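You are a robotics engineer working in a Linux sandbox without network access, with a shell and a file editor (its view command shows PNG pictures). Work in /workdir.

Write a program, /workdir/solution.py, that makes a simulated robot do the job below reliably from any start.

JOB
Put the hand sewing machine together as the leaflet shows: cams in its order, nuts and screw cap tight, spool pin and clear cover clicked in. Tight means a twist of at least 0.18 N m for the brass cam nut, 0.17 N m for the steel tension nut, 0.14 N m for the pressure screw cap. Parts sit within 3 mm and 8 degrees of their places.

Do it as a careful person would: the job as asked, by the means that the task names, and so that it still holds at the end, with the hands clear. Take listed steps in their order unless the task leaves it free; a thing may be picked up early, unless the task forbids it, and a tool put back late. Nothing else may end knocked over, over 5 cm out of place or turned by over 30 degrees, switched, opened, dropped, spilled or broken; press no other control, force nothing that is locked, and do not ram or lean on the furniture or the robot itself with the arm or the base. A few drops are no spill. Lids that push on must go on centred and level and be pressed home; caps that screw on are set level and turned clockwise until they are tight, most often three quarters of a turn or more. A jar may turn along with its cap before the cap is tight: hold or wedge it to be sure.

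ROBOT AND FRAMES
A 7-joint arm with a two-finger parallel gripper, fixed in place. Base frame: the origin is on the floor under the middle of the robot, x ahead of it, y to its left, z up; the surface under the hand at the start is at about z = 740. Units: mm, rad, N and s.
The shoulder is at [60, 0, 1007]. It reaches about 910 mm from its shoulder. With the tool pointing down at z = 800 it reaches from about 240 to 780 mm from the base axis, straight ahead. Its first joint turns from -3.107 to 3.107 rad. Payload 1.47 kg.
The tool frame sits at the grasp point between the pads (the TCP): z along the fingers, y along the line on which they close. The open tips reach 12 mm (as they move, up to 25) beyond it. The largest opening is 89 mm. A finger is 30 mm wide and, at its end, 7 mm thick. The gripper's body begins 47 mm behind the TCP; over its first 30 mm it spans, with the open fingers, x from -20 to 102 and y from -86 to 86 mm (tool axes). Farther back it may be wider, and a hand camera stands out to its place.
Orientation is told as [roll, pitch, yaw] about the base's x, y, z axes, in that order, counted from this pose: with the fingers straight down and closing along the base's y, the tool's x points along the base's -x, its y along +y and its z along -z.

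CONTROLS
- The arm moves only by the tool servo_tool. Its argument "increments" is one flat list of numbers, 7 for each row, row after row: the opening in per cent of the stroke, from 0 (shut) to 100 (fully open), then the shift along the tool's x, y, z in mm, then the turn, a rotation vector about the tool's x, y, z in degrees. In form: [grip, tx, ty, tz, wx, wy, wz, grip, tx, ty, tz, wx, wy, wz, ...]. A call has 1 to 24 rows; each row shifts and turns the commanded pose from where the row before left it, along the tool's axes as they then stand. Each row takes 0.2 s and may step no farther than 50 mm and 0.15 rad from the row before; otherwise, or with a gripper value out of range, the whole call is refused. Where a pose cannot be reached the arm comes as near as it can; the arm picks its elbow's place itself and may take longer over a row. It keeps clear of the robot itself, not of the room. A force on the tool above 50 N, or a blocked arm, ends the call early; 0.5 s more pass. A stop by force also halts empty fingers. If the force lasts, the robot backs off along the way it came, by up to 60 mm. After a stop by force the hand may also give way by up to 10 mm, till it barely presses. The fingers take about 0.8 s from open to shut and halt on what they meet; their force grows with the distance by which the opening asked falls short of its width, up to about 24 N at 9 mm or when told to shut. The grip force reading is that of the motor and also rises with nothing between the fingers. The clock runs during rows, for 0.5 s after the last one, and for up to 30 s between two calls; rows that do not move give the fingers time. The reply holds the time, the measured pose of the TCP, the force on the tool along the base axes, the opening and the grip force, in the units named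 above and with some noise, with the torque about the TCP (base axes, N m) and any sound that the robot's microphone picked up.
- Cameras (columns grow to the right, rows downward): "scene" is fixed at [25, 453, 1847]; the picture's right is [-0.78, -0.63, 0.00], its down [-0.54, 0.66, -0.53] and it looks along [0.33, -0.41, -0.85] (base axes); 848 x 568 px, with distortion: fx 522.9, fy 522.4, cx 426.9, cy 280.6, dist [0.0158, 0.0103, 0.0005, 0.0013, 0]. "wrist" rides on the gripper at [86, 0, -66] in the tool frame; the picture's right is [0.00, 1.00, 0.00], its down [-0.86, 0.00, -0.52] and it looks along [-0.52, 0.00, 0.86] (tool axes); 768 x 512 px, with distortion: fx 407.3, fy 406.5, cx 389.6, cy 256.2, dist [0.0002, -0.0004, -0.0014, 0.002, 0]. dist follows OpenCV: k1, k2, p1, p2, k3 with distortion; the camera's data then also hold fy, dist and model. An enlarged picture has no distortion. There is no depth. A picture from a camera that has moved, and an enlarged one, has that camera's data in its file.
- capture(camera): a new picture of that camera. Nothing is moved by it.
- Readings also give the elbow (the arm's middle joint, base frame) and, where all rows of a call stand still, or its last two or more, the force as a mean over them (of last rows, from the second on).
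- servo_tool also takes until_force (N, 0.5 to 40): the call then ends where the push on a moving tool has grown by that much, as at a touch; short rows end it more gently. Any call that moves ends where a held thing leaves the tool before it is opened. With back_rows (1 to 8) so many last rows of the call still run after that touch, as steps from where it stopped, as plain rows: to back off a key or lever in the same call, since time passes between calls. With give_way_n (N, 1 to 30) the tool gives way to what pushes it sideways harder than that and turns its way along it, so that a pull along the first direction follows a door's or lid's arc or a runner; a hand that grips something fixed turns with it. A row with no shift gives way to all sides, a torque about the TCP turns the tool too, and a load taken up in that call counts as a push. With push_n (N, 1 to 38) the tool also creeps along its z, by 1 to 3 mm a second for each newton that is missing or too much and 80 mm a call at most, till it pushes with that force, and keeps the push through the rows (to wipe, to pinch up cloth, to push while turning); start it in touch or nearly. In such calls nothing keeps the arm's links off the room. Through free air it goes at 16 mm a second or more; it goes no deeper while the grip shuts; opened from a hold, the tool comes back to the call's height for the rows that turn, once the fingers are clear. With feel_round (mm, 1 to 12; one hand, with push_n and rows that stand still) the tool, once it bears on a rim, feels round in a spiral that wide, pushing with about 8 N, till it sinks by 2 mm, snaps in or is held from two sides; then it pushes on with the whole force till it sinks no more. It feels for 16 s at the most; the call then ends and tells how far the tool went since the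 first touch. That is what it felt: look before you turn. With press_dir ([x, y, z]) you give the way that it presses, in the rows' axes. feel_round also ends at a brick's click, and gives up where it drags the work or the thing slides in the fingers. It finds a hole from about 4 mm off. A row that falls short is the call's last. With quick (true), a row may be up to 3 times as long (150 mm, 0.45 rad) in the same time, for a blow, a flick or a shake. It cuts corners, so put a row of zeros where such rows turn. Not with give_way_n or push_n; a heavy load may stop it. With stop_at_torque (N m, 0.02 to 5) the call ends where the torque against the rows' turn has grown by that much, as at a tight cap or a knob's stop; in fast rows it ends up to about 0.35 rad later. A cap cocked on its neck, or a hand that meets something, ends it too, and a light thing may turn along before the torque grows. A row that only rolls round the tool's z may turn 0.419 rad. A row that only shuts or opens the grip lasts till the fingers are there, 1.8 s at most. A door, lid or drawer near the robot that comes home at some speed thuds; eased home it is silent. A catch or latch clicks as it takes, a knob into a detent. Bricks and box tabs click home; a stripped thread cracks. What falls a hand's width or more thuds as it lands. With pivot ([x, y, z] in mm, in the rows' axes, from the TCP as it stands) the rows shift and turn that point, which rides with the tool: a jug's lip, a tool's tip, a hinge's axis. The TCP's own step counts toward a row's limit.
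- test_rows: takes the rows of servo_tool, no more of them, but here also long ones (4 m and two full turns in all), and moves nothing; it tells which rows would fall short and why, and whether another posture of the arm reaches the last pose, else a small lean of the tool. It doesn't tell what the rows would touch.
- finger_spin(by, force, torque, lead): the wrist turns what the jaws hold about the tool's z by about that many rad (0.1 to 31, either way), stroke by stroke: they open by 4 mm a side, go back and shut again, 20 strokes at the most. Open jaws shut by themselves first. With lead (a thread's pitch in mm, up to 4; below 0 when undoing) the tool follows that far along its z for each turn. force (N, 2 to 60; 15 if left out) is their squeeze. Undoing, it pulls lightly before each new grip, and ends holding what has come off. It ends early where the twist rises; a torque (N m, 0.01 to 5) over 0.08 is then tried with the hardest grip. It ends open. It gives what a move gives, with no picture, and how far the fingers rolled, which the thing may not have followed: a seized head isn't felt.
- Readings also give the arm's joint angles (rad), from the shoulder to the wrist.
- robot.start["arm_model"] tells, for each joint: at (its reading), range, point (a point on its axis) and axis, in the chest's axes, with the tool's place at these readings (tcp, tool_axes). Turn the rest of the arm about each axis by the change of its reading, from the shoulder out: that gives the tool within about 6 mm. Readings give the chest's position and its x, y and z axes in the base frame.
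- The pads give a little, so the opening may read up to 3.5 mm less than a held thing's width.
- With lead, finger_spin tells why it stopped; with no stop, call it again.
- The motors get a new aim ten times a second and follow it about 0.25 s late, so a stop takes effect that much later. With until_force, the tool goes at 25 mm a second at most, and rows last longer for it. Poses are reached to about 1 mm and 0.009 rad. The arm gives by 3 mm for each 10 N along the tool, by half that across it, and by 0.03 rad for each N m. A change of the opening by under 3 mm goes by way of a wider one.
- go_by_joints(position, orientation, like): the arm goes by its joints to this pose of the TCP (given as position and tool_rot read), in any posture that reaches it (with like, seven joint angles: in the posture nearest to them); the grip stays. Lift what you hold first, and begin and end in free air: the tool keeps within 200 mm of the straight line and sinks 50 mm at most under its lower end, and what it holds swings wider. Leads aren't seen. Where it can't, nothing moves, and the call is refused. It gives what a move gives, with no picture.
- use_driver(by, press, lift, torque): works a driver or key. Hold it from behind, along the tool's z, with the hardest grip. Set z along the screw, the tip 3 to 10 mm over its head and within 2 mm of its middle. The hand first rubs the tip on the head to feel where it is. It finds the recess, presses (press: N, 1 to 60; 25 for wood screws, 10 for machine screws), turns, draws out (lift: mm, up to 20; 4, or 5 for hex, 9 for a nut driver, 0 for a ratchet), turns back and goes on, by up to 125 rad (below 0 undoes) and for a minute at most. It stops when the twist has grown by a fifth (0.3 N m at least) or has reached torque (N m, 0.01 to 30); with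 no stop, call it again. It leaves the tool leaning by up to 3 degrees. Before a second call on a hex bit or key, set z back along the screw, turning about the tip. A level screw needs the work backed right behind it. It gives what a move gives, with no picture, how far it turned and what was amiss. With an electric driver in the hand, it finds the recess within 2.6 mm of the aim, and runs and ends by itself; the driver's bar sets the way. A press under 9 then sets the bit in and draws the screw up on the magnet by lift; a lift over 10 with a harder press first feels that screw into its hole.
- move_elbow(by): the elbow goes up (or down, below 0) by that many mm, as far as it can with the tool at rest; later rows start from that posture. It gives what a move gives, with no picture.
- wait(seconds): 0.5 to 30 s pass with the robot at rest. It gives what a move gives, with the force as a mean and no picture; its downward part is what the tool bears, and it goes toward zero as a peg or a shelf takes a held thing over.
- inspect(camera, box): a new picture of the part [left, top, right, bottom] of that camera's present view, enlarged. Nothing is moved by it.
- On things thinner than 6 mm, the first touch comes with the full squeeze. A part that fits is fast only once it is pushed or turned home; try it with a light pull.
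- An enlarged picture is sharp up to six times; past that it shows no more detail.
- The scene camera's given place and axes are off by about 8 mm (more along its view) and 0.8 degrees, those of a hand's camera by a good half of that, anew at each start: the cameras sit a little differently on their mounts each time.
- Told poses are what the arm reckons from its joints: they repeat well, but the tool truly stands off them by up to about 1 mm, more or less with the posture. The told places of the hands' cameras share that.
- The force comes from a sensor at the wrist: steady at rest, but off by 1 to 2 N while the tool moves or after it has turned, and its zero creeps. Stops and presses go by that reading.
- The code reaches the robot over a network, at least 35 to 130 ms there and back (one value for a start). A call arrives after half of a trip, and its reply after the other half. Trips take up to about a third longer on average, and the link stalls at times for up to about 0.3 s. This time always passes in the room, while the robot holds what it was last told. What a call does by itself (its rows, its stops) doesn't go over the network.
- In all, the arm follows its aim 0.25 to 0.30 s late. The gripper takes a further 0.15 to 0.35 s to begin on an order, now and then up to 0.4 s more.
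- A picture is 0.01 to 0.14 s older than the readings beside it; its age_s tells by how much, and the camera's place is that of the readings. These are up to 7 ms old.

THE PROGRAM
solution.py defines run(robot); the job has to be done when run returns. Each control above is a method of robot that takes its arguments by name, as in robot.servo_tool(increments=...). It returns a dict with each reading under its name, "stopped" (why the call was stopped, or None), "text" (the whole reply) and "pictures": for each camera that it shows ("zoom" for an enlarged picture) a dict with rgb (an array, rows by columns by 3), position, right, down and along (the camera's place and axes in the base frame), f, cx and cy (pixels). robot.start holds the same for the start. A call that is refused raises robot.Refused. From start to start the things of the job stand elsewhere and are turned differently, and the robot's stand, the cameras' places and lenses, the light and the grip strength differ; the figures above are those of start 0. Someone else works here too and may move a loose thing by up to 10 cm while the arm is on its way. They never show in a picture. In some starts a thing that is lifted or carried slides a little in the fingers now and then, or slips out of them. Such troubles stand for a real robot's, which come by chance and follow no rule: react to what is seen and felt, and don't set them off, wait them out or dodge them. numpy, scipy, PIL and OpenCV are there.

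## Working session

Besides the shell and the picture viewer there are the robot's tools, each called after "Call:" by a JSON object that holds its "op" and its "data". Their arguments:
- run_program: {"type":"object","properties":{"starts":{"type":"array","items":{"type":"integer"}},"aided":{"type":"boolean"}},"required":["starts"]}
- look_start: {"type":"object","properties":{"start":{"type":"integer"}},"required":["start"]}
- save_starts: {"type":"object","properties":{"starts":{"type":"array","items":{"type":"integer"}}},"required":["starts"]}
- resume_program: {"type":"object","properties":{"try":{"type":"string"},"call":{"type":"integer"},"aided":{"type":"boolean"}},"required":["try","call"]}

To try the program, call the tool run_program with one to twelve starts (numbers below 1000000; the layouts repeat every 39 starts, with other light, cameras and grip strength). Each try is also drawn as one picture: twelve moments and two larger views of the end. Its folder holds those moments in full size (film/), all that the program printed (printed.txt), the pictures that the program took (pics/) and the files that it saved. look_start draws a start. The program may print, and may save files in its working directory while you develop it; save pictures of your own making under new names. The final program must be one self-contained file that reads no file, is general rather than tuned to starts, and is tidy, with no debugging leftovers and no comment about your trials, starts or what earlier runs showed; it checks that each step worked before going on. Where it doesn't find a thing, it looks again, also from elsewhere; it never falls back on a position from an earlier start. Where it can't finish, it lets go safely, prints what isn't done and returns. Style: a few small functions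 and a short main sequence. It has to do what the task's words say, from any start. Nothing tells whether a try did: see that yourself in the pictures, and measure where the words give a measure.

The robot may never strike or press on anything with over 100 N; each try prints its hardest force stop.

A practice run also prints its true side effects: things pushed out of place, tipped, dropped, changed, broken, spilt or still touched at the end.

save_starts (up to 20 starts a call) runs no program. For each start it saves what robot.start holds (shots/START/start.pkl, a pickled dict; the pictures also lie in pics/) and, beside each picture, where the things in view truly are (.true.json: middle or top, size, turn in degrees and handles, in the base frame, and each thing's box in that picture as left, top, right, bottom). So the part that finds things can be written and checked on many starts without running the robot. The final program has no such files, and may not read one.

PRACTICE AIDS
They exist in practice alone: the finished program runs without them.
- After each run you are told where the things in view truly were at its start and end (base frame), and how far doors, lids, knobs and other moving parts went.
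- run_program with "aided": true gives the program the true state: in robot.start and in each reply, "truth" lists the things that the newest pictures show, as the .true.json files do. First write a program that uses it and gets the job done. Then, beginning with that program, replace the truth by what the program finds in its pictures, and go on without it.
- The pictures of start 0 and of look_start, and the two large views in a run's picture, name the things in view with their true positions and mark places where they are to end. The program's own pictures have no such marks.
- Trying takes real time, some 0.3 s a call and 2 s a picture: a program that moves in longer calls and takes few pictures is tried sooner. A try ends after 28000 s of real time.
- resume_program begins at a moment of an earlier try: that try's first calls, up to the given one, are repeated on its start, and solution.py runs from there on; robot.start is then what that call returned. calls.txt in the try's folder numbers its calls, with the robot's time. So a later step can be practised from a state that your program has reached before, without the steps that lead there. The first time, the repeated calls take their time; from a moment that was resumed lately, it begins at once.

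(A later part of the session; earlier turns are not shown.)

```bash
cd /workdir; cat src/b_machine.py src/c_table.py
```

```text
# ---------------------------------------------------------------- the machine
# Its frame: origin on the table under the middle of the bed, x towards the hand wheel, y to the back.

BED = 60.5
PITCH = 13.177
MARKS = grid((np.arange(24) - 11.5) * PITCH, [-66.03, 66.03], BED).reshape(-1, 3)  # the gold diamonds on the bed
STUD, TENSION, PIN_HOLE, SHAFT = -68.4, -8.4, 53.6, 120.6
WELL = (-132.4, -4.0)
TIGHT = 0.22                        # N m, more than any nut needs
FINGERS = np.concatenate([line(np.multiply(a, [1, side, 1]), np.multiply(b, [1, side, 1])) for side in (-1, 1) for a, b in (
    ([14.3, 47.7, 11], [14.3, 50.2, 11]), ([9, 44.45, 10.5], [-8, 44.45, 10.5]), ([14.5, 52.5, 7], [14.5, 52.65, -5]))])


def goldness(colours):
    return np.nan_to_num(np.minimum(colours[..., 0], colours[..., 1]) - colours[..., 2])


def peaks(score, floor, spacing):
    """Rows and columns of the local maxima above `floor`, best first."""
    tops = (score >= cv2.dilate(score, np.ones((spacing, spacing), np.uint8))) & (score > floor)
    rows, columns = np.nonzero(tops)
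    order = np.argsort(-score[rows, columns])
    return rows[order], columns[order]


def find_marks(view):
    """The machine's frame as one picture shows it, and how many of the diamonds agree."""
    points = grid(np.arange(0, 860), np.arange(-500, 760), TABLE + BED)
    colours = view.sample(points)
    gold = cv2.GaussianBlur(goldness(colours), (0, 0), 1.8)
    xx, yy, xy = (cv2.Sobel(gold, -1, *order) / 4 for order in ((2, 0), (0, 2), (1, 1)))
    blobs = points[peaks(-(xx + yy) / 2 - np.hypot((xx - yy) / 2, xy), 0.5, 7)][:400, :2]
    grey = np.nan_to_num(colours.mean(-1), nan=255).astype(np.uint8)
    dark = cv2.medianBlur(grey[::2, ::2], 25).T < 0.7 * np.median(view.rgb)
    best = (0, 0.0, np.zeros(2))
    for yaw in np.radians(np.arange(0, 180)):
        votes = (blobs[:, None] - (MARKS @ turn(yaw).T)[:, :2]).reshape(-1, 2)
        count = np.histogram2d(*votes.T, dark.shape, [[0, 860], [-500, 760]])[0]
        count = cv2.blur(count, (3, 3)) * dark
        if count.max() > best[0]:
            best = (count.max(), yaw, np.array(np.unravel_index(count.argmax(), count.shape)) * 2 + [1, -499])
    _, yaw, middle = best
    yaw += np.pi * (np.sin(azimuth(middle) - yaw) < 0)
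    x = np.r_[middle, TABLE, yaw]
    for _ in range(2):
        marks, pixels = measure_marks(view, Frame(x[:3], turn(x[3])))
        if len(marks) > 5:
            x = least_squares(lambda x: np.arcsinh(view.pixel(Frame(x[:3], turn(x[3])).out(marks)) - pixels).ravel(), x).x
    frames = [Frame(x[:3] + turn(x[3]) @ [k * PITCH, 0, 0], turn(x[3])) for k in range(-4, 5)]
    counts = [len(measure_marks(view, frame)[0]) for frame in frames]
    return frames[int(np.argmax(counts))], max(counts)


def measure_marks(view, machine):
    """Those diamonds that show near their expected places, and their exact pixels."""
    patch = grid(np.linspace(-PITCH / 2, PITCH / 2, 27), np.linspace(-5, 5, 21), 0)
    marks, pixels = [], []
    for mark in MARKS:
        middle = mark
        for _ in range(3):
            gold = goldness(view.sample(machine.out(middle + patch)))
            gold -= (gold[:, :4].mean(1) + gold[:, -4:].mean(1))[:, None] / 2
            weight = np.maximum(gold - gold.max() / 3, 0)[..., None] + 1e-9
            middle = middle + (weight * patch).sum((0, 1)) / weight.sum()
        spread = np.sqrt((weight * patch ** 2).sum((0, 1)) / weight.sum())[:2]
        if gold.max() > 14 and np.linalg.norm(middle - mark) < 3.5 and 0.6 < spread.min() < spread.max() < 2.2:
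            marks.append(mark)
            pixels.append(view.pixel(machine.out(middle)))
    return np.array(marks).reshape(-1, 3), np.array(pixels).reshape(-1, 2)


def calibrate(views, mount, machine):
    """The camera's true mount and the machine's exact frame, fitted to the open fingers and the diamonds.

    The first three views are from above. Also tells whether the diamonds in the other views bear the fit out."""
    def unpack(x):
        fitted = mount.nudged(x[:3], x[3:6])
        for view in views:
            view.eye = view.tool.chain(fitted)
        return fitted, Frame(x[6:9], turn(x[9]))

    def misses(x):
        frame = unpack(x)[1]
        errors = [(view.pixel(frame.out(marks)) - pixels).ravel() / 0.5 for view, marks, pixels in seen]
        errors += [misfit(view, view.tool.out(FINGERS), found) / 0.2 for view, found in zip(views, traced)]
        return np.r_[np.arcsinh(np.concatenate(errors)), x[:3] / 2, x[3:6] / 0.004, (x[8] - TABLE) * 3]

    x = np.r_[np.zeros(6), machine.origin, machine.yaw]
    seen = [(view, *measure_marks(view, find_marks(view)[0])) for view in views[:3]]
    needed = max(1.5 * sum(len(marks) for _, marks, _ in seen), 100)
    for reach in (0, 4, 2, 1):
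        traced = [view.trace(view.tool.out(FINGERS), reach) for view in views if reach]
        x = least_squares(misses, x, x_scale='jac', ftol=1e-4).x
        fitted, machine = unpack(x)
        seen = [(view, *measure_marks(view, machine)) for view in views]
    return fitted, machine, sum(len(marks) for _, marks, _ in seen) > needed


# ---------------------------------------------------------------- the table and its trays

BENCH = (-488, 620, -229, 330)      # the table top in the machine's frame
TRAY = (90.0, 164.0)                # half a tray's width and length
TRAY_FLOOR, TRAY_RIM = 9.0, 14.5
MACHINE = [(-186, -160.4, -101, 101, BED), (-104.4, 186, -101, 101, BED), (-186, 0, -101, -32, BED), (-186, 0, 24, 101, BED),
           (-186, 0, -101, 101, 54.7), (-93, -44, -23, 23, 225), (-44, 86, -22, 22, 214), (86, 156, -35, 35, 225),
           (158, 180, -30, 30, 252), (158, 180, -48, 48, 244),
           (158, 180, -63, 63, 230), (180, 200, -68, 16, 205), (200, 250, -63, -53, 146)]
POSTS = [(STUD, 4, 237), (TENSION, 3, 262), (TENSION, 15, 225), (PIN_HOLE, 18, 225), (SHAFT, 7, 277)]


def mosaic(views, points):
    """The median colour that the views show at each point; NaN where none shows it."""
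    layers = np.sort([view.sample(points) for view in views], 0)
    count = np.isfinite(layers).sum(0, keepdims=True)
    return (np.take_along_axis(layers, (count - 1) // 2, 0)[0] + np.take_along_axis(layers, count // 2, 0)[0]) / 2


def tint(colours):
    """Logarithms of red over green, blue over green, and green."""
    red, green, blue = np.moveaxis(np.log(np.asarray(colours) + 4.0), -1, 0)
    return np.stack([red - green, blue - green, green], -1)


def find_trays(views, machine, white):
    """The frames of the two wooden trays, one at each end of the machine."""
    trays = []
    for xs in (np.arange(-500, -150, 2), np.arange(150, 620, 2)):
        points = grid(xs, np.arange(-260, 200, 2), TRAY_RIM)
        colour = tint(mosaic(views, machine.out(points))) - white
        wood = np.nan_to_num(np.clip((colour[..., 0] - colour[..., 1] - 0.45) * 5, -1, 1))
        patch, best = grid(np.arange(-130, 131, 2), np.arange(-200, 201, 2), 0), (-np.inf,)
        for yaw in np.radians(np.arange(-25, 26)):
            beyond = (np.abs(patch @ turn(yaw))[..., :2] - TRAY).max(-1)
            score = fftconvolve(wood, np.clip(-beyond, -1, 1) * (np.abs(beyond) < 10), 'same')
            best = max(best, (score.max(), yaw, score.argmax()))
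        trays.append(Frame(machine.out(points.reshape(-1, 3)[best[2]] * [1, 1, 0]), machine.axes @ turn(best[1])))
    return trays
```

```bash
cd /workdir; cat src/d_parts.py
```

```text
# ---------------------------------------------------------------- the parts

ANY_WAY = STANDING, LYING, INVERTED = 0.0, QUARTER, np.pi
FAINT = 0.06                        # the squared slope at which an edge counts half


class Kind:
    """The shape and look of a part. Its frame has the origin at the middle of its foot and z along its axis.

    section  its cross-section as radius, height, radius, height, ...
    creases  which corners of the section show as circles; `edges` are further edges
    grip     the lowest and highest level for the fingertips; `width` is its width there
    colour   its tint against the table, seen from above at the radius and level `patch`
    face     what shows best from above, where that is not its top
    rests    the ways it may lie, the usual one first; `perch` is the height of the stand that it is laid out on
    period   the turn that leaves it alike, 0 if it is round"""

    def __init__(self, name, section, creases, grip, colour, patch, rests=ANY_WAY, edges=(), face=None, width=None,
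                 perch=0.0, period=0.0):
        self.name, self.grip, self.colour, self.patch, self.rests = name, grip, colour, patch, rests
        self.section, self.period, self.perch = np.reshape(section, (-1, 2)).astype(float), period, perch
        self.radius, self.height = self.section.max(0)
        self.width = width or 2 * self.radius
        self.edges = np.concatenate([*edges, *(rim(*self.section[k]) for k in creases)])
        self.face = self.edges[self.edges[:, 0, 2] == self.height] if face is None else np.concatenate(face)
        cells = cv2.fillPoly(np.zeros((360, 120), np.uint8), [np.int32(self.section * 4 + [0.5, 4.5])], 1)
        self.solid = cv2.erode(cells, np.ones((3, 3))) * ('clear' not in name)

    def outline(self, frame, eye):
        """The edges that show from `eye` when the part is at `frame`."""
        eye, edges = frame.into(eye), [self.edges]
        for (r0, z0), (r1, z1) in pairwise(self.section):
            grazing = (r0 + (r1 - r0) / (z1 - z0) * (eye[2] - z0)) / (np.hypot(*eye[:2]) + 1e-6) if z1 > z0 + 3 else 1
            if abs(grazing) < 1 and not (self.period and r0 > 15):
                sides = [turn(np.arctan2(eye[1], eye[0]) + sign * np.arccos(grazing)) for sign in (-1, 1)]
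                edges += [line(side @ [r0, 0, z0], side @ [r1, 0, z1], int((z1 - z0) / 1.5)) for side in sides]
        edges = np.concatenate(edges)
        x, y, z = (edges[:, :1] + unit(eye - edges[:, :1]) * np.geomspace(0.7, 70, 24)[:, None]).T
        across_axis = np.maximum(abs(x), abs(y)) if self is PLATE else np.hypot(x, y)
        hidden = self.solid[np.clip(z * 4 + 4.5, 0, 359).astype(int), np.minimum(across_axis * 4 + 0.5, 119).astype(int)]
        return frame.out(edges[~hidden.any(0)])

    def middle(self, frame):
        return frame.out(0, 0, self.height / 2)

    def resting(self, place, yaw, rest):
        """The part's frame when it lies that way with its middle over a place."""
        axes = attitude(yaw, rest) * [1, -1, -1]
        return Frame(place + UP * (self.radius if rest == LYING else self.height / 2) - axes[:, 2] * self.height / 2, axes)

    def bulk(self, frame):
        """The obstacles that the part makes."""
        middle = Frame(self.middle(frame), turn(frame.yaw))
        if not frame.upright:
            return [Block(middle, self.height / 2, self.radius, self.radius)]
        return [Block(middle, 0, 0, self.height / 2, self.width / 2)] + [Block(frame, 25, 25, 6)] * (self is PLATE)


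def cam(name, lobes, colour):
    return Kind(name + ' cam', [5, 0, 21, 0, 21, 8, 5, 8], (), (1.5, 4), colour, (13, 8), [STANDING],
                [rim(19.7, 8, lobes), rim(19.7, 0, lobes), *[square(5.27, 8)] * 3], period=QUARTER)


def nut(name, neck, radius, colour):
    section = [3.4, 0, neck, 0, neck, 2.4, radius, 2.8, radius, 12.1, radius - 0.7, 13, 4, 13, 3.3, 12.1]
    return Kind(name, section, (0, 1, 3, 5, 6, 7), (3, 7.5), colour, (8.5, 13), face=[rim(radius - 0.4, 13), rim(3.9, 13)])


CAMS = [cam('blue', 12, (-0.34, 0.65, -0.86)), cam('green', 24, (-0.69, -0.38, -0.42)), cam('red', 16, (1.09, 0, -1.2)),
        cam('white', 8, (0.03, 0, 0.21)), cam('yellow', 4, (0.25, -1.12, -0.07))]
BRASS_NUT = nut('brass cam nut', 9.3, 13.6, (0.24, -1, -0.2))
STEEL_NUT = nut('steel tension nut', 8.2, 12.1, (0.03, 0, -0.1))
CASE = Kind('bobbin case', [0, 0, 15.7, 0, 16.7, 1.3, 16.8, 15.1, 12.1, 15.1, 10.9, 12.9, 10.9, 2, 0, 2], (1, 2, 3, 4, 5),
            (8.5, 10), (0, 0.04, -0.8), (14.5, 15))
BOBBIN = Kind('bobbin', [3.2, 0, 10.35, 0, 10.35, 0.8, 9.6, 0.8, 9.6, 9.9, 10.35, 9.9, 10.35, 10.9, 3.2, 10.9],
              (0, 1, 3, 5, 6, 7), (5.5, 7), (0.03, 0, -0.2), (7, 11), [STANDING, LYING])
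PLATE = Kind('cover plate', [0, 0, 25, 0, 25, 6, 6, 6, 6, 17.3, 5.3, 18, 0, 18], (3, 5), (11, 12.5), (0.03, 0.02, -0.1),
             (16, 6), [STANDING], [square(25.1, 6), square(25.1, 0.8)], [square(25.1, 6), rim(6, 6)], 12, period=QUARTER)
COVER = Kind('clear cover', [24, 0, 27, 0, 27, 57.6, 25.4, 60, 0, 60, 0, 58, 23, 58], (0, 1, 3, 6), (38, 46),
             (0.16, -0.3, -0.4), (15, 0), face=[rim(27, 0), rim(23.6, 0)])
DISC = Kind('tension disc', [3.4, 0, 14, 0, 14, 2.8, 4.3, 4.1, 3.4, 3.2], (0, 1, 2, 3, 4), (-2, 0.5), (0.03, 0, -0.2), (9, 3),
            [STANDING], face=[rim(14, 2), rim(4.2, 4)], perch=7)
CUP = Kind('spring cup', [4, 0, 11.9, 0, 12, 8.8, 10.8, 12.5, 8, 16.1, 4.4, 16.1, 3.4, 15.1], (0, 1, 4, 5, 6), (3, 7),
           (0.04, 0, -1.3), (8, 16), face=[rim(8, 16), rim(4.4, 16), rim(11.7, 11)])
CAP = Kind('screw cap', [4, 0, 8.5, 0, 8.5, 8, 12.2, 9.2, 12.2, 20.9, 10.5, 22.9, 0, 22.9], (0, 1, 3, 4, 5), (10, 16),
           (0.07, -0.1, 0.17), (7, 23), face=[rim(12, 22), rim(10.5, 23)])
PIN = Kind('spool pin', [0, 0, 2.3, 0, 2.5, 14.4, 4, 14.4, 4, 76.7, 2, 80.3, 0, 80.3], (1, 3, 5), (30, 62),
           (0.35, -0.41, -0.72), (10, 15), [STANDING, LYING], face=[square(13.5, 15)])
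FELT = Kind('spool felt', [4.6, 0, 16.7, 0, 16.7, 4.9, 5.3, 4.9, 4.5, 4.1], (0, 1, 2, 4), (-2, 1), (1.15, 0, -1.4), (11, 5),
            [STANDING], face=[rim(16.7, 5), rim(4.5, 5)], perch=7)
SPOOL = Kind('thread spool', [4.5, 0, 15, 0, 15, 3, 14.4, 3.5, 14.4, 52.6, 15, 53, 15, 56, 5.7, 56, 4.6, 55],
             (0, 1, 2, 5, 6, 8), (26, 44), (0.03, 0, 0.2), (10, 56), [STANDING, LYING], face=[rim(15, 56), rim(4.6, 56)])
HANDLE = Kind('crank handle', [4.3, 0, 9, 0, 10.8, 9, 11.2, 19, 11.2, 31, 10.8, 41, 9, 50, 4.3, 50], (0, 1, 6, 7), (20, 25),
              (0.45, -0.59, -0.74), (6, 11), [LYING, STANDING])
HANDLE.face = HANDLE.outline(HANDLE.resting(0, 0, LYING), 400 * UP)
KINDS = [*CAMS, CASE, BOBBIN, PLATE, BRASS_NUT, COVER, DISC, DISC, CUP, CAP, STEEL_NUT, PIN, FELT, SPOOL, HANDLE]


def edge_field(colours, blur):
    """Edge directions as complex numbers of twice their angle, of size 1 at most."""
    logs = cv2.GaussianBlur(np.log(colours + 8), (0, 0), blur)
    slope = (cv2.Sobel(logs, -1, 1, 0) + 1j * cv2.Sobel(logs, -1, 0, 1)) * np.hypot(blur, 0.8)
    field = np.nan_to_num((slope ** 2).sum(-1))
    return field / (np.abs(field) + FAINT)


def across(edges):
    """What the edge field reads on flat edge elements."""
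    along = edges[..., 1, :] - edges[..., 0, :]
    return -np.exp(2j * np.arctan2(along[..., 1], along[..., 0]))


def stamp(edges, values):
    """A filter kernel, a millimetre to the cell, that averages these values along an outline."""
    where = edges[:, 0, 1::-1]
    size = int(np.abs(where).max()) + 2
    kernel = np.zeros((2 * size + 1,) * 2, np.float32)
    for corner in product((0, 1), (0, 1)):
        cell = np.floor(where).astype(int) + corner
        np.add.at(kernel, tuple((cell + size).T), values * np.prod(1 - np.abs(where - cell), 1) / len(edges))
    return kernel


def discord(kind, colours, white):
    """How unlike a kind's own colour these colours are."""
    off = np.linalg.norm(np.nan_to_num(tint(colours) - white - kind.colour, nan=1.0) * [1, 1, 0.35], axis=-1)
    return 0.6 * off * (1 + off)


def likeness(kind, colours, white):
    """How well a kind's face and colour fit at each point of a top view, and its best turn there."""
    field, best, turns = edge_field(colours, 0.6), np.full(colours.shape[:2], -1.0), np.zeros(colours.shape[:2])
    for yaw in np.arange(0, {PIN: QUARTER, HANDLE: np.pi}.get(kind, kind.period or 0.01), QUARTER / 18):
        edges = kind.face @ turn(yaw).T
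        score = sum(cv2.filter2D(part(field), -1, stamp(edges, part(across(edges))), borderType=cv2.BORDER_CONSTANT)
                    for part in (np.real, np.imag))
        turns[score > best], best = yaw, np.maximum(best, score)
    return best - cv2.filter2D(discord(kind, colours, white), -1, stamp(rim(kind.patch[0], 0), 1.0)), turns


def locate(kind, view, expected, pivot, spread):
    """Fit a part to a close picture. It may be off `expected` by `spread`: three shifts and three turns of `pivot`.

    Returns its frame and the share of its edges that the picture bears out."""
    spread, inner = np.array(spread, float), pivot.relate(expected)
    steps = [size * np.arange(-(span // size), span // size + 1) for span, size in zip(spread, [1, 1, 1, 0.07, 0.07, 0.05])]
    shifts, best = np.array(list(product(*steps[:3]))), (-np.inf,)
    field = edge_field(view.colours, 0.35 * view.focal[0] / np.linalg.norm(expected.origin - view.eye.origin))

    def frame(x):
        return pivot.nudged(x[:3], x[3:]).chain(inner)

    for spin in product(*steps[3:]):
        edges = kind.outline(frame(np.r_[0, 0, 0, spin]), view.eye.origin)
        pixels = view.pixel(edges[:, 0] + (shifts @ pivot.axes.T)[:, None]).round().astype(int)
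        seen = field[pixels[..., 1] % len(field), pixels[..., 0] % len(field[0])] * view.holds(pixels)
        tries = np.c_[shifts, np.tile(spin, (len(shifts), 1))]
        score = (seen * across(view.pixel(edges)).conj()).real.mean(1) - 0.06 * np.linalg.norm(tries / (spread + 1e-6), axis=1)
        best = max(best, (score.max(), *tries[score.argmax()]))
    x, trust = np.array(best[1:]), np.maximum(spread / [8, 8, 8, 8, 8, 3], [0.02, 0.02, 0.02, 1e-4, 1e-4, 1e-4])
    for reach in (1.2, 0.7, 0.5):
        edges = frame(x).into(kind.outline(frame(x), view.eye.origin))
        traced = view.trace(frame(x).out(edges), reach)
        x = least_squares(lambda x: np.r_[np.arcsinh(misfit(view, frame(x).out(edges), traced) / 0.15) / 2, x / trust],
                          x, x_scale=trust, ftol=1e-4).x
    borne_out = (np.abs(misfit(view, frame(x).out(edges), traced)) < 0.3) & (traced[2] > 0)
    return frame(x), borne_out.sum() / max(view.holds(traced[0]).sum(), len(edges) / 2)
```

```bash
cd /workdir; cat src/e_bench.py src/f_plan.py
```

```text
# ---------------------------------------------------------------- the work place

LOOKOUTS = [(-370, -20, -0.45), (-150, -100, -0.1), (-200, 180, -0.55), (120, 180, -0.55), (150, -100, -0.1),
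            (420, -40, -0.4), (420, 110, -0.55)]
SHEET = (0, 425, 0, 303, 4)         # the leaflet, from its lower left corner
ICONS = [(405, 265), (78, 197), (159, 197), (241, 197), (323, 198)]  # where its five cam steps show their parts
LIKELY, SURE = 0.3, 0.62            # shares of a part's edges that a picture must bear out


class Part:
    """A loose part. It has a frame while its place is known, and a hold (its frame within the tool's) while it is held."""

    def __init__(self, kind):
        self.kind, self.frame, self.hold, self.fast = kind, None, None, False
        self.guesses = []           # frames where it may be, the likeliest first
        self.shunned = []           # headings of the hand that did not work


class Bench:
    """What is known of the machine, the trays and the parts."""

    def __init__(self, arm):
        self.arm, self.loose, self.fixed = arm, [Part(kind) for kind in KINDS], []
        arm.unfold()
        self.find_machine()
        self.sheet, self.cams = read_leaflet(arm, self.machine)
        self.study([view.without([box(self.machine, *size) for size in MACHINE] + [box(self.sheet, *SHEET)])
                    for view in self.first_views])
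        self.take_stock()

    def find_machine(self):
        """Find the machine, and calibrate the camera on it."""
        arm = self.arm
        for side in (0.4, 0.9, -0.1, 0.6, 0.15):
            machine, count = find_marks(arm.look_from(np.r_[SHOULDER[:2], TABLE + 570] + turn(side) @ [400, 0, 0], side, -0.6))
            if count >= 12:
                self.machine = find_marks(arm.look_from(machine.out(0, 0, 480), machine.yaw + QUARTER, -0.65))[0]
                self.first_views = self.look_around()
                mount, machine, sound = calibrate(self.first_views, arm.mount, self.machine)
                if sound:
                    arm.mount, self.machine = mount, machine
                    return
        raise Failed('the machine was not found')

    def look_around(self):
        """Pictures of the whole table, taken with the hand open."""
        arm, machine = self.arm, self.machine
        arm.opening = STROKE
        arm.rise()
        views = [arm.look_from(machine.out(u, 0, 485), machine.yaw + QUARTER + askew, lean)
                 for u, askew, lean in ((0, 0, -0.65), (80, -1.2, -0.55), (-100, 1.2, -0.55))]
        return views + [arm.look_from(machine.out(u, v, 490), azimuth(machine.out(u, v, 0)), lean) for u, v, lean in LOOKOUTS]

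    def study(self, views):
        """Find the trays, and guess where the parts are."""
        bare = self.machine.out(grid(np.arange(-220, 220, 5), np.r_[-220:-130:5, 130:300:5], 0))
        self.white = np.nanmedian(tint(mosaic(views, bare)), (0, 1))
        self.trays = find_trays(views, self.machine, self.white)
        self.assign(sorted(self.sightings(views), key=lambda sighting: -sighting[0]))

    def in_recess(self, points):
        return (np.abs(self.machine.into(points)[..., :2] - WELL) < 22).all(-1)

    def on_floor(self, points):
        """The points, set down on the table, tray or bed that lies there."""
        height = TRAY_FLOOR * sum((np.abs(tray.into(points))[..., :2] < TRAY).all(-1) for tray in self.trays)
        on_bed = (np.abs(self.machine.into(points)[..., :2]) < (180, 95)).all(-1)
        height = np.where(on_bed, BED - 4 * self.in_recess(points), height)
        return points * [1, 1, 0] + np.multiply.outer(self.machine.origin[2] + height, UP)

    def floor_grid(self, step):
        return self.on_floor(self.machine.out(grid(np.arange(*BENCH[:2], step), np.arange(*BENCH[2:], step), 0)))

    def sightings(self, views):
        """The likeliest frames of each part as it is laid out, as (score, part's number, frame)."""
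        points, mosaics, found = self.floor_grid(1), {}, []
        room = np.min([np.abs(Block(tray, TRAY[0] - 2, TRAY[1] - 2, 99).distance(points)) for tray in self.trays], 0)
        for number, kind in enumerate(KINDS):
            level = round((kind.patch[1] + kind.perch) / 3) * 3
            if level not in mosaics:
                mosaics[level] = mosaic(views, points + level * UP)
            score, turns = likeness(kind, mosaics[level], self.white)
            for at in list(zip(*peaks(np.where(room > kind.width / 2 - 2, score, -9), -0.2, 25)))[:8]:
                frame = kind.resting(points[at] + kind.perch * UP, self.machine.yaw + turns[at], kind.rests[0])
                found.append((score[at], number, frame))
        return found

    def assign(self, sightings):
        """Hand the parts their guesses, headed by places of their own that together fit best."""
        sites, ranks, scores = [], {}, np.full((len(KINDS), len(sightings) + len(KINDS)), -0.2)
        for score, number, frame in sightings:
            middle = KINDS[number].middle(frame)[:2]
            site = next((k for k, other in enumerate(sites) if np.linalg.norm(middle - other) < 20), len(sites))
            sites += [middle] * (site == len(sites))
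            if score > scores[number, site]:
                scores[number, site], ranks[number, site] = score, len(self.loose[number].guesses)
                self.loose[number].guesses.append(frame)
        for number, site in zip(*linear_sum_assignment(scores, maximize=True)):
            self.loose[number].guesses.insert(0, self.loose[number].guesses.pop(ranks.get((number, site), 0)))

    def take_stock(self):
        """Make sure of each part's place, and note the stands."""
        for part in sorted(self.loose, key=lambda part: azimuth(part.guesses[0].origin)):
            part.frame = best_of(self.examine(part.kind, [frame]) for frame in part.guesses)
            if part.frame and (part.kind.perch or part.kind is PIN):
                height, radius = (15, 19) if part.kind is PIN else (part.kind.perch, 10)
                self.fixed.append(Block(Frame(self.on_floor(part.frame.origin), np.eye(3)), 0, 0, height, radius))

    def peer(self, point, size):
        """An enlarged, slanting picture of a place, from high up and from the side that is away from the machine."""
        eye = self.machine.into(point)
        eye = self.machine.out(eye[0] + np.copysign(0.45, eye[0]) * (490 - eye[2]), eye[1], 490)
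        heading = (azimuth(point) + azimuth(eye)) / 2
        for _ in range(3):
            lean = np.clip(-0.4 - np.arctan2((point - eye) @ turn(heading)[:, 0], (eye - point)[2]), -0.9, 0.1)
            eye = within_reach(eye - attitude(heading, lean) @ LENS, heading, lean) + attitude(heading, lean) @ LENS
        self.arm.opening = STROKE
        self.arm.rise()
        self.arm.place_eye(eye, heading, lean)
        return self.arm.look_at(point, size)

    def examine(self, kind, frames, reach=12):
        """Look whether a part lies near one of these frames; returns the best fit and its support."""
        middle = kind.middle(frames[0])
        if any(part.frame and np.linalg.norm((part.kind.middle(part.frame) - middle)[:2]) < 12 for part in self.loose):
            return None, 0.0
        view = self.peer(middle, reach + 8 + np.hypot(kind.radius, kind.height / 2))
        fits = [locate(kind, view, frame, Frame(kind.middle(frame), np.eye(3)),
                       (reach, reach, 0, 0, 0, kind.period / 2 if frame.upright else np.pi)) for frame in frames]
        return self.vet(kind, view, *max(fits, key=lambda fit: fit[1]))

    def vet(self, kind, view, frame, support):
        """A fit, without support if it is of a coloured part and the colour is wrong."""
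        wrong = kind in (*CAMS, FELT) and discord(kind, view.sample(frame.out(rim(*kind.patch))), self.white).mean() > 0.9
        return frame, 0.0 if wrong else support

    def changes(self):
        """Places where edges show that were not there at first, the plainest first."""
        points, news = self.floor_grid(1.5), []
        for first, view in zip(self.first_views, self.look_around()):
            old, new = (np.abs(edge_field(v.sample(points + 6 * UP), 0.6)) for v in (first, view.without(self.fixed)))
            news.append(cv2.GaussianBlur(np.maximum(new - cv2.dilate(old, np.ones((3, 3))) - 0.15, 0), (0, 0), 7))
        return points[peaks(np.sort(news, 0)[-2:].mean(0), 0.004, 25)][:6]

    def obstacles(self):
        """Everything that the hand must keep off."""
        machine = self.machine
        blocks = [box(machine, *size) for size in MACHINE] + self.fixed
        blocks += [Block(Frame(machine.out(u, 0, 0), machine.axes), 0, 0, top, radius) for u, radius, top in POSTS]
        blocks += [box(machine, -900, 900, 350, 500, 900), box(machine, 680, 800, -500, 500, 900),
                   box(self.sheet, *SHEET), Block(Frame(SHOULDER * [1, 1, 0], np.eye(3)), 0, 0, 1090, 80)]
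        for tray, side in product(self.trays, (-1, 1)):
            blocks += [Block(tray.nudged([side * (TRAY[0] - 2.5), 0, 0], np.zeros(3)), 3, TRAY[1], TRAY_RIM),
                       Block(tray.nudged([0, side * (TRAY[1] - 2.5), 0], np.zeros(3)), TRAY[0], 3, TRAY_RIM)]
        return blocks + [block for part in self.loose if part.frame for block in part.kind.bulk(part.frame)]

    def floors(self):
        """The table and the trays' floors, a little sunk, since the fingertips may come close to them."""
        return [box(self.machine, *BENCH, -2)] + [Block(tray, *TRAY, TRAY_FLOOR - 2) for tray in self.trays]

    def free_spots(self):
        """The roomiest places within easy reach to set a part down, the best first."""
        points = self.floor_grid(10)
        room = np.min([block.distance(points) for block in self.obstacles()], 0)
        room = np.minimum(room, -Block(self.machine.nudged([66, 50, 0], np.zeros(3)), 550, 270, 999).distance(points))
        awkward = np.abs(np.linalg.norm((points - SHOULDER)[..., :2], axis=-1) - 450)
        return points[peaks(np.minimum(room, 70) - 0.02 * awkward - np.maximum(awkward - 150, 0), 30, 11)][:4]


def best_of(fits):
    """The frame of the first sure fit, else of the best likely one, else None."""
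    best = (None, LIKELY)
    for fit in fits:
        best = max(best, fit, key=lambda fit: fit[1])
        if best[1] > SURE:
            break
    return best[0]


def read_icons(view, sheet):
    """How badly the cams' colours fit the icons at best, the leaflet's frame there, and the cams' order."""
    colours = tint(cv2.GaussianBlur(view.sample(sheet.out(grid(np.arange(-100, 500), np.arange(0, 300), 0))), (9, 7), 0))[..., :2]
    colours = np.nan_to_num(colours - np.nanmedian(colours[:, 100:450], (0, 1)), nan=9)
    unlike = np.array([cv2.erode(np.linalg.norm(colours - kind.colour[:2], axis=2), np.ones((9, 9))) for kind in CAMS])
    best = (np.inf,)
    for du, dv in product(range(-150, 80, 2), range(-14, 15, 2)):
        cost = np.array([unlike[:, v + dv, 100 + u + du] for u, v in ICONS])
        steps, order = linear_sum_assignment(cost)
        best = min(best, (cost[steps, order].max(), du, dv, list(order)))
    return best[0], Frame(sheet.out(*best[1:3], 0), sheet.axes), [CAMS[k] for k in best[3]]


def read_leaflet(arm, machine):
    """The frame of the leaflet, which leans behind the right tray, and the cams in its order."""
    sheet = machine.chain(Frame([238, 158, 0], Rotation.from_euler('x', 1.02).as_matrix()))
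    for u, v in ((430, 20), (380, -20), (480, 40)):
        arm.look_from(machine.out(u, v, 520), machine.yaw + QUARTER, -0.9)
        error, *found = read_icons(arm.look_at(sheet.out(200, 200, 0), 190), sheet)
        if error < 0.45:
            return found
    raise Failed('the leaflet could not be read')


# ---------------------------------------------------------------- choosing grasps and routes

Grasp = namedtuple('Grasp', 'start hold goal')  # the part's frame where it lies, within the tool's, and where it is to go
GAP = 7.0                           # the fingers open this much wider than a part
WRIST = 2.6                         # the hand turns this far either way
LEAN = 1.05                         # and leans this far
NOTCH = QUARTER / 9
LINKS = np.array([(0, -38, 36), (0, 0, 36), (0, 45, 36), (40, 48, 34), (80, 35, 36), (125, 12, 42), (170, 0, 47), (250, 0, 48),
                  (250, 60, 48)])   # spheres that cover the forearm: how far behind the wrist joint, how far right, radius


def fingertip(opening):
    """How far the fingertips reach beyond the tool's origin."""
    return np.sqrt(55 ** 2 - (opening / 2 - 8.5) ** 2) - 29.8


def hand(opening):
    """Spheres that cover the hand, as rows of centre and radius in the tool frame."""
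    tip, y = fingertip(opening), opening / 2
    half = [(x, y + 3.5, tip - z, 3.5) for x in (-11.5, -4, 4, 11.5) for z in (3.5, 13)]
    half += [(x, y + 7.5, tip - z, 7.5) for x in (-8, 8) for z in (27, 40)]
    half += [(0, y + 22, tip - 62, 17), (0, 40, -67, 20), (0, 12, -67, 20), (0, 25, -110, 38), (82, 6, -74, 22),
             (55, 0, -100, 20), (-40, 15, -132, 30), (0, 0, -180, 50), (0, 0, -250, 56)]
    return np.concatenate([half, np.multiply(half, [1, -1, 1, 1])])


def clearance(blocks, spheres, points, heading, lean, reserve=0):
    """The room between each block and the arm with the tool at each point; far below zero where the arm cannot do it."""
    axes, (wrist, forearm, _) = attitude(heading, lean), skeleton(points, heading, lean)
    right = unit(np.cross(axes[:, 2], points - wrist))
    links = wrist[:, None] - LINKS[:, :1] * forearm[:, None] + LINKS[:, 1:2] * right[:, None]
    centres = np.concatenate([points[:, None] + spheres[:, :3] @ axes.T, links], 1)
    room = np.min([block.distance(centres) - np.r_[spheres[:, 3], LINKS[:, 2]] for block in blocks], 2)
    span = np.linalg.norm(wrist - SHOULDER, axis=1)
    return np.where((SHORTEST < span) & (span < LONGEST - reserve) & (np.abs(heading - azimuth(wrist)) < WRIST), room, -99)


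def pose_for(frame, hold):
    """The tool's pose that has a held part at `frame`."""
    heading, lean = bearing(frame.axes @ hold.axes.T, azimuth(frame.origin))
    return frame.origin - attitude(heading, lean) @ hold.origin, heading, lean


def options(bench, kind, frame, pitch, feet, shunned=()):
    """For each notch round a part that is held at a pitch to its axis: the room of each foot, and the awkwardness."""
    near = [block for block in bench.obstacles() + bench.floors() if block.distance(frame.origin + 100 * UP) < 300]
    room, cost, spheres = np.full((36, len(feet)), -99.0), np.zeros((36, 1)), hand(kind.width + GAP)
    square_to_it = kind is not PLATE and bench.in_recess(frame.origin)
    for notch in range(0, 36, 18 if not frame.upright else 9 if square_to_it else 1):
        axes = frame.axes @ attitude(notch * NOTCH, pitch)
        heading, lean = bearing(axes, azimuth(frame.origin))
        if abs(lean) < LEAN:
            room[notch] = clearance(near, spheres, frame.origin - feet @ axes.T, heading, lean, 10).min(0)
            cost[notch] = 0.1 * (heading - azimuth(frame.origin)) ** 2 + 2 * sum(abs(wrap(heading - h)) < 0.5 for h in shunned)
    return room, cost


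def tilt(frame, pitch):
    """How far the hand must lean at the least to hold a part at that pitch."""
    return min(abs(bearing(frame.axes @ attitude(side, pitch), 0)[1]) for side in (0, np.pi))


def plan(bench, part, goal, period):
    """The best grasp that takes a part to the frame `goal`, turned to within `period` of it, or None."""
    kind, best = part.kind, (-np.inf, None)
    starts = [part.frame] + [part.frame.nudged([0, 0, kind.height], [0, np.pi, 0])] * (kind is HANDLE)
    depths = (0, kind.grip[1] - kind.grip[0]) if part.frame.axes[2, 2] > 0.7 else (3, 3 + kind.radius / 5)
    shifts, depths = np.array(list(product([0, -4, 4, -8, 8, -11, 11], np.linspace(*depths, 4)))).T
    allowed = (np.arange(36)[:, None, None] - np.arange(36)[:, None]) % max(round(period / NOTCH), 1) == 0
    ways = [(2 * (tilt(start, pitch) + tilt(goal, pitch)) + 0.1 * abs(tilt(start, pitch) - tilt(goal, pitch)), pitch, k)
            for pitch in np.arange(-32, 32) * np.pi / 32 for k, start in enumerate(starts)]
    for price, pitch, k in sorted(ways):
        if best[0] > 5.5 - price or price > 4 * LEAN:
            break
        feet = np.c_[shifts, 0 * shifts, fingertip(kind.width) - depths] - kind.grip[1] * attitude(0, pitch)[2]
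        first_room, first_cost = options(bench, kind, starts[k], pitch, feet, part.shunned)
        last_room, last_cost = options(bench, kind, goal, pitch, feet)
        room = np.minimum(first_room[:, None], last_room + 2)
        merit = np.minimum(room, 4.5) + np.clip(room - 4.5, 0, 10) / 50 + depths / (depths.max() + 1) - 0.08 * np.abs(shifts)
        merit = np.where(allowed & (room > 1), merit - first_cost[:, None] - last_cost - price, -np.inf)
        first, last, foot = np.unravel_index(merit.argmax(), merit.shape)
        if merit.max() > best[0]:
            best = (merit.max(), Grasp(starts[k], Frame(feet[foot], attitude(first * NOTCH, pitch).T),
                                       Frame(goal.origin, goal.axes @ turn((last - first) * NOTCH))))
    return best[1]


def profile(blocks, spheres, corners):
    """The lowest safe poses along straight lines through `corners`, closer together near the ends; None if there are none."""
    marks = np.r_[0, np.cumsum(np.linalg.norm(np.diff(corners, axis=0) * [1, 1, 0, 130, 130], axis=1) + 1e-6)]
    ways = marks[-1] * (1 - np.cos(np.linspace(0, np.pi, int(marks[-1] / 32) + 2))) / 2
    poses = np.transpose([np.interp(ways, marks, values) for values in corners.T])
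    levels = corners[-1, 2] + 15 * np.arange((corners[:, 2].min() - corners[-1, 2]) // 15, (TRAVEL + 40 - corners[-1, 2]) / 15)
    first, last = (clearance(blocks, spheres, pose[None, :3], *pose[3:]) for pose in corners[[0, -1]])
    free = np.array([(clearance(blocks, spheres, grid(*pose[:2, None], 0)[0] + levels[:, None] * UP, *pose[3:])
                      > np.clip(np.minimum(first + 0.4 * way, last + 0.4 * (marks[-1] - way)) - 1, 1, 20)).all(0)
                     for way, pose in zip(ways, poses)])
    lowest = np.pad(free.argmax(1), 1, 'edge')
    lowest = np.max([lowest[:-2], lowest[1:-1], lowest[2:]], 0)
    lowest = np.minimum(np.maximum.accumulate(lowest), np.maximum.accumulate(lowest[::-1])[::-1])
    poses[:, 2] = np.maximum(levels[lowest], np.where(ways < 20, corners[0, 2] + 20, 0))
    return np.r_[corners[:1], poses, corners[-1:]] if free[np.arange(len(free)), lowest].all() else None


def route(bench, part, start, end):
    """Poses that carry a part from one pose to another, lifting it no more than is needed; None if there are none."""
    load = part.hold.out(np.r_[part.kind.edges[::9, 0], [[0, 0, 0]]])
    spheres = np.r_[hand(part.kind.width), np.c_[load, 0 * load[:, 0]]]
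    blocks = [block for block in bench.obstacles() if block.height != TRAY_RIM] + [box(bench.machine, *BENCH, TRAY_RIM)]
    blocks += [block._replace(height=block.height - 12, rounding=block.rounding + 100) for other in bench.loose
               if other.frame and other.kind.height > 20 for block in other.kind.bulk(other.frame)]  # it may have been moved
    start, end = np.r_[start], np.r_[end]
    detours = [[end + np.r_[bench.machine.axes @ turn(k * np.pi / 4) @ [160, 0, 0], (start - end)[3:] / 4]] for k in range(8)]
    routes = [profile(blocks, spheres, np.array([start, *via, end])) for via in [[], *detours]]
    return min((poses for poses in routes if poses is not None), default=None,
               key=lambda poses: np.linalg.norm(np.diff(poses[:, :3], axis=0), axis=1) @ (poses[1:, 2] - TABLE))
```

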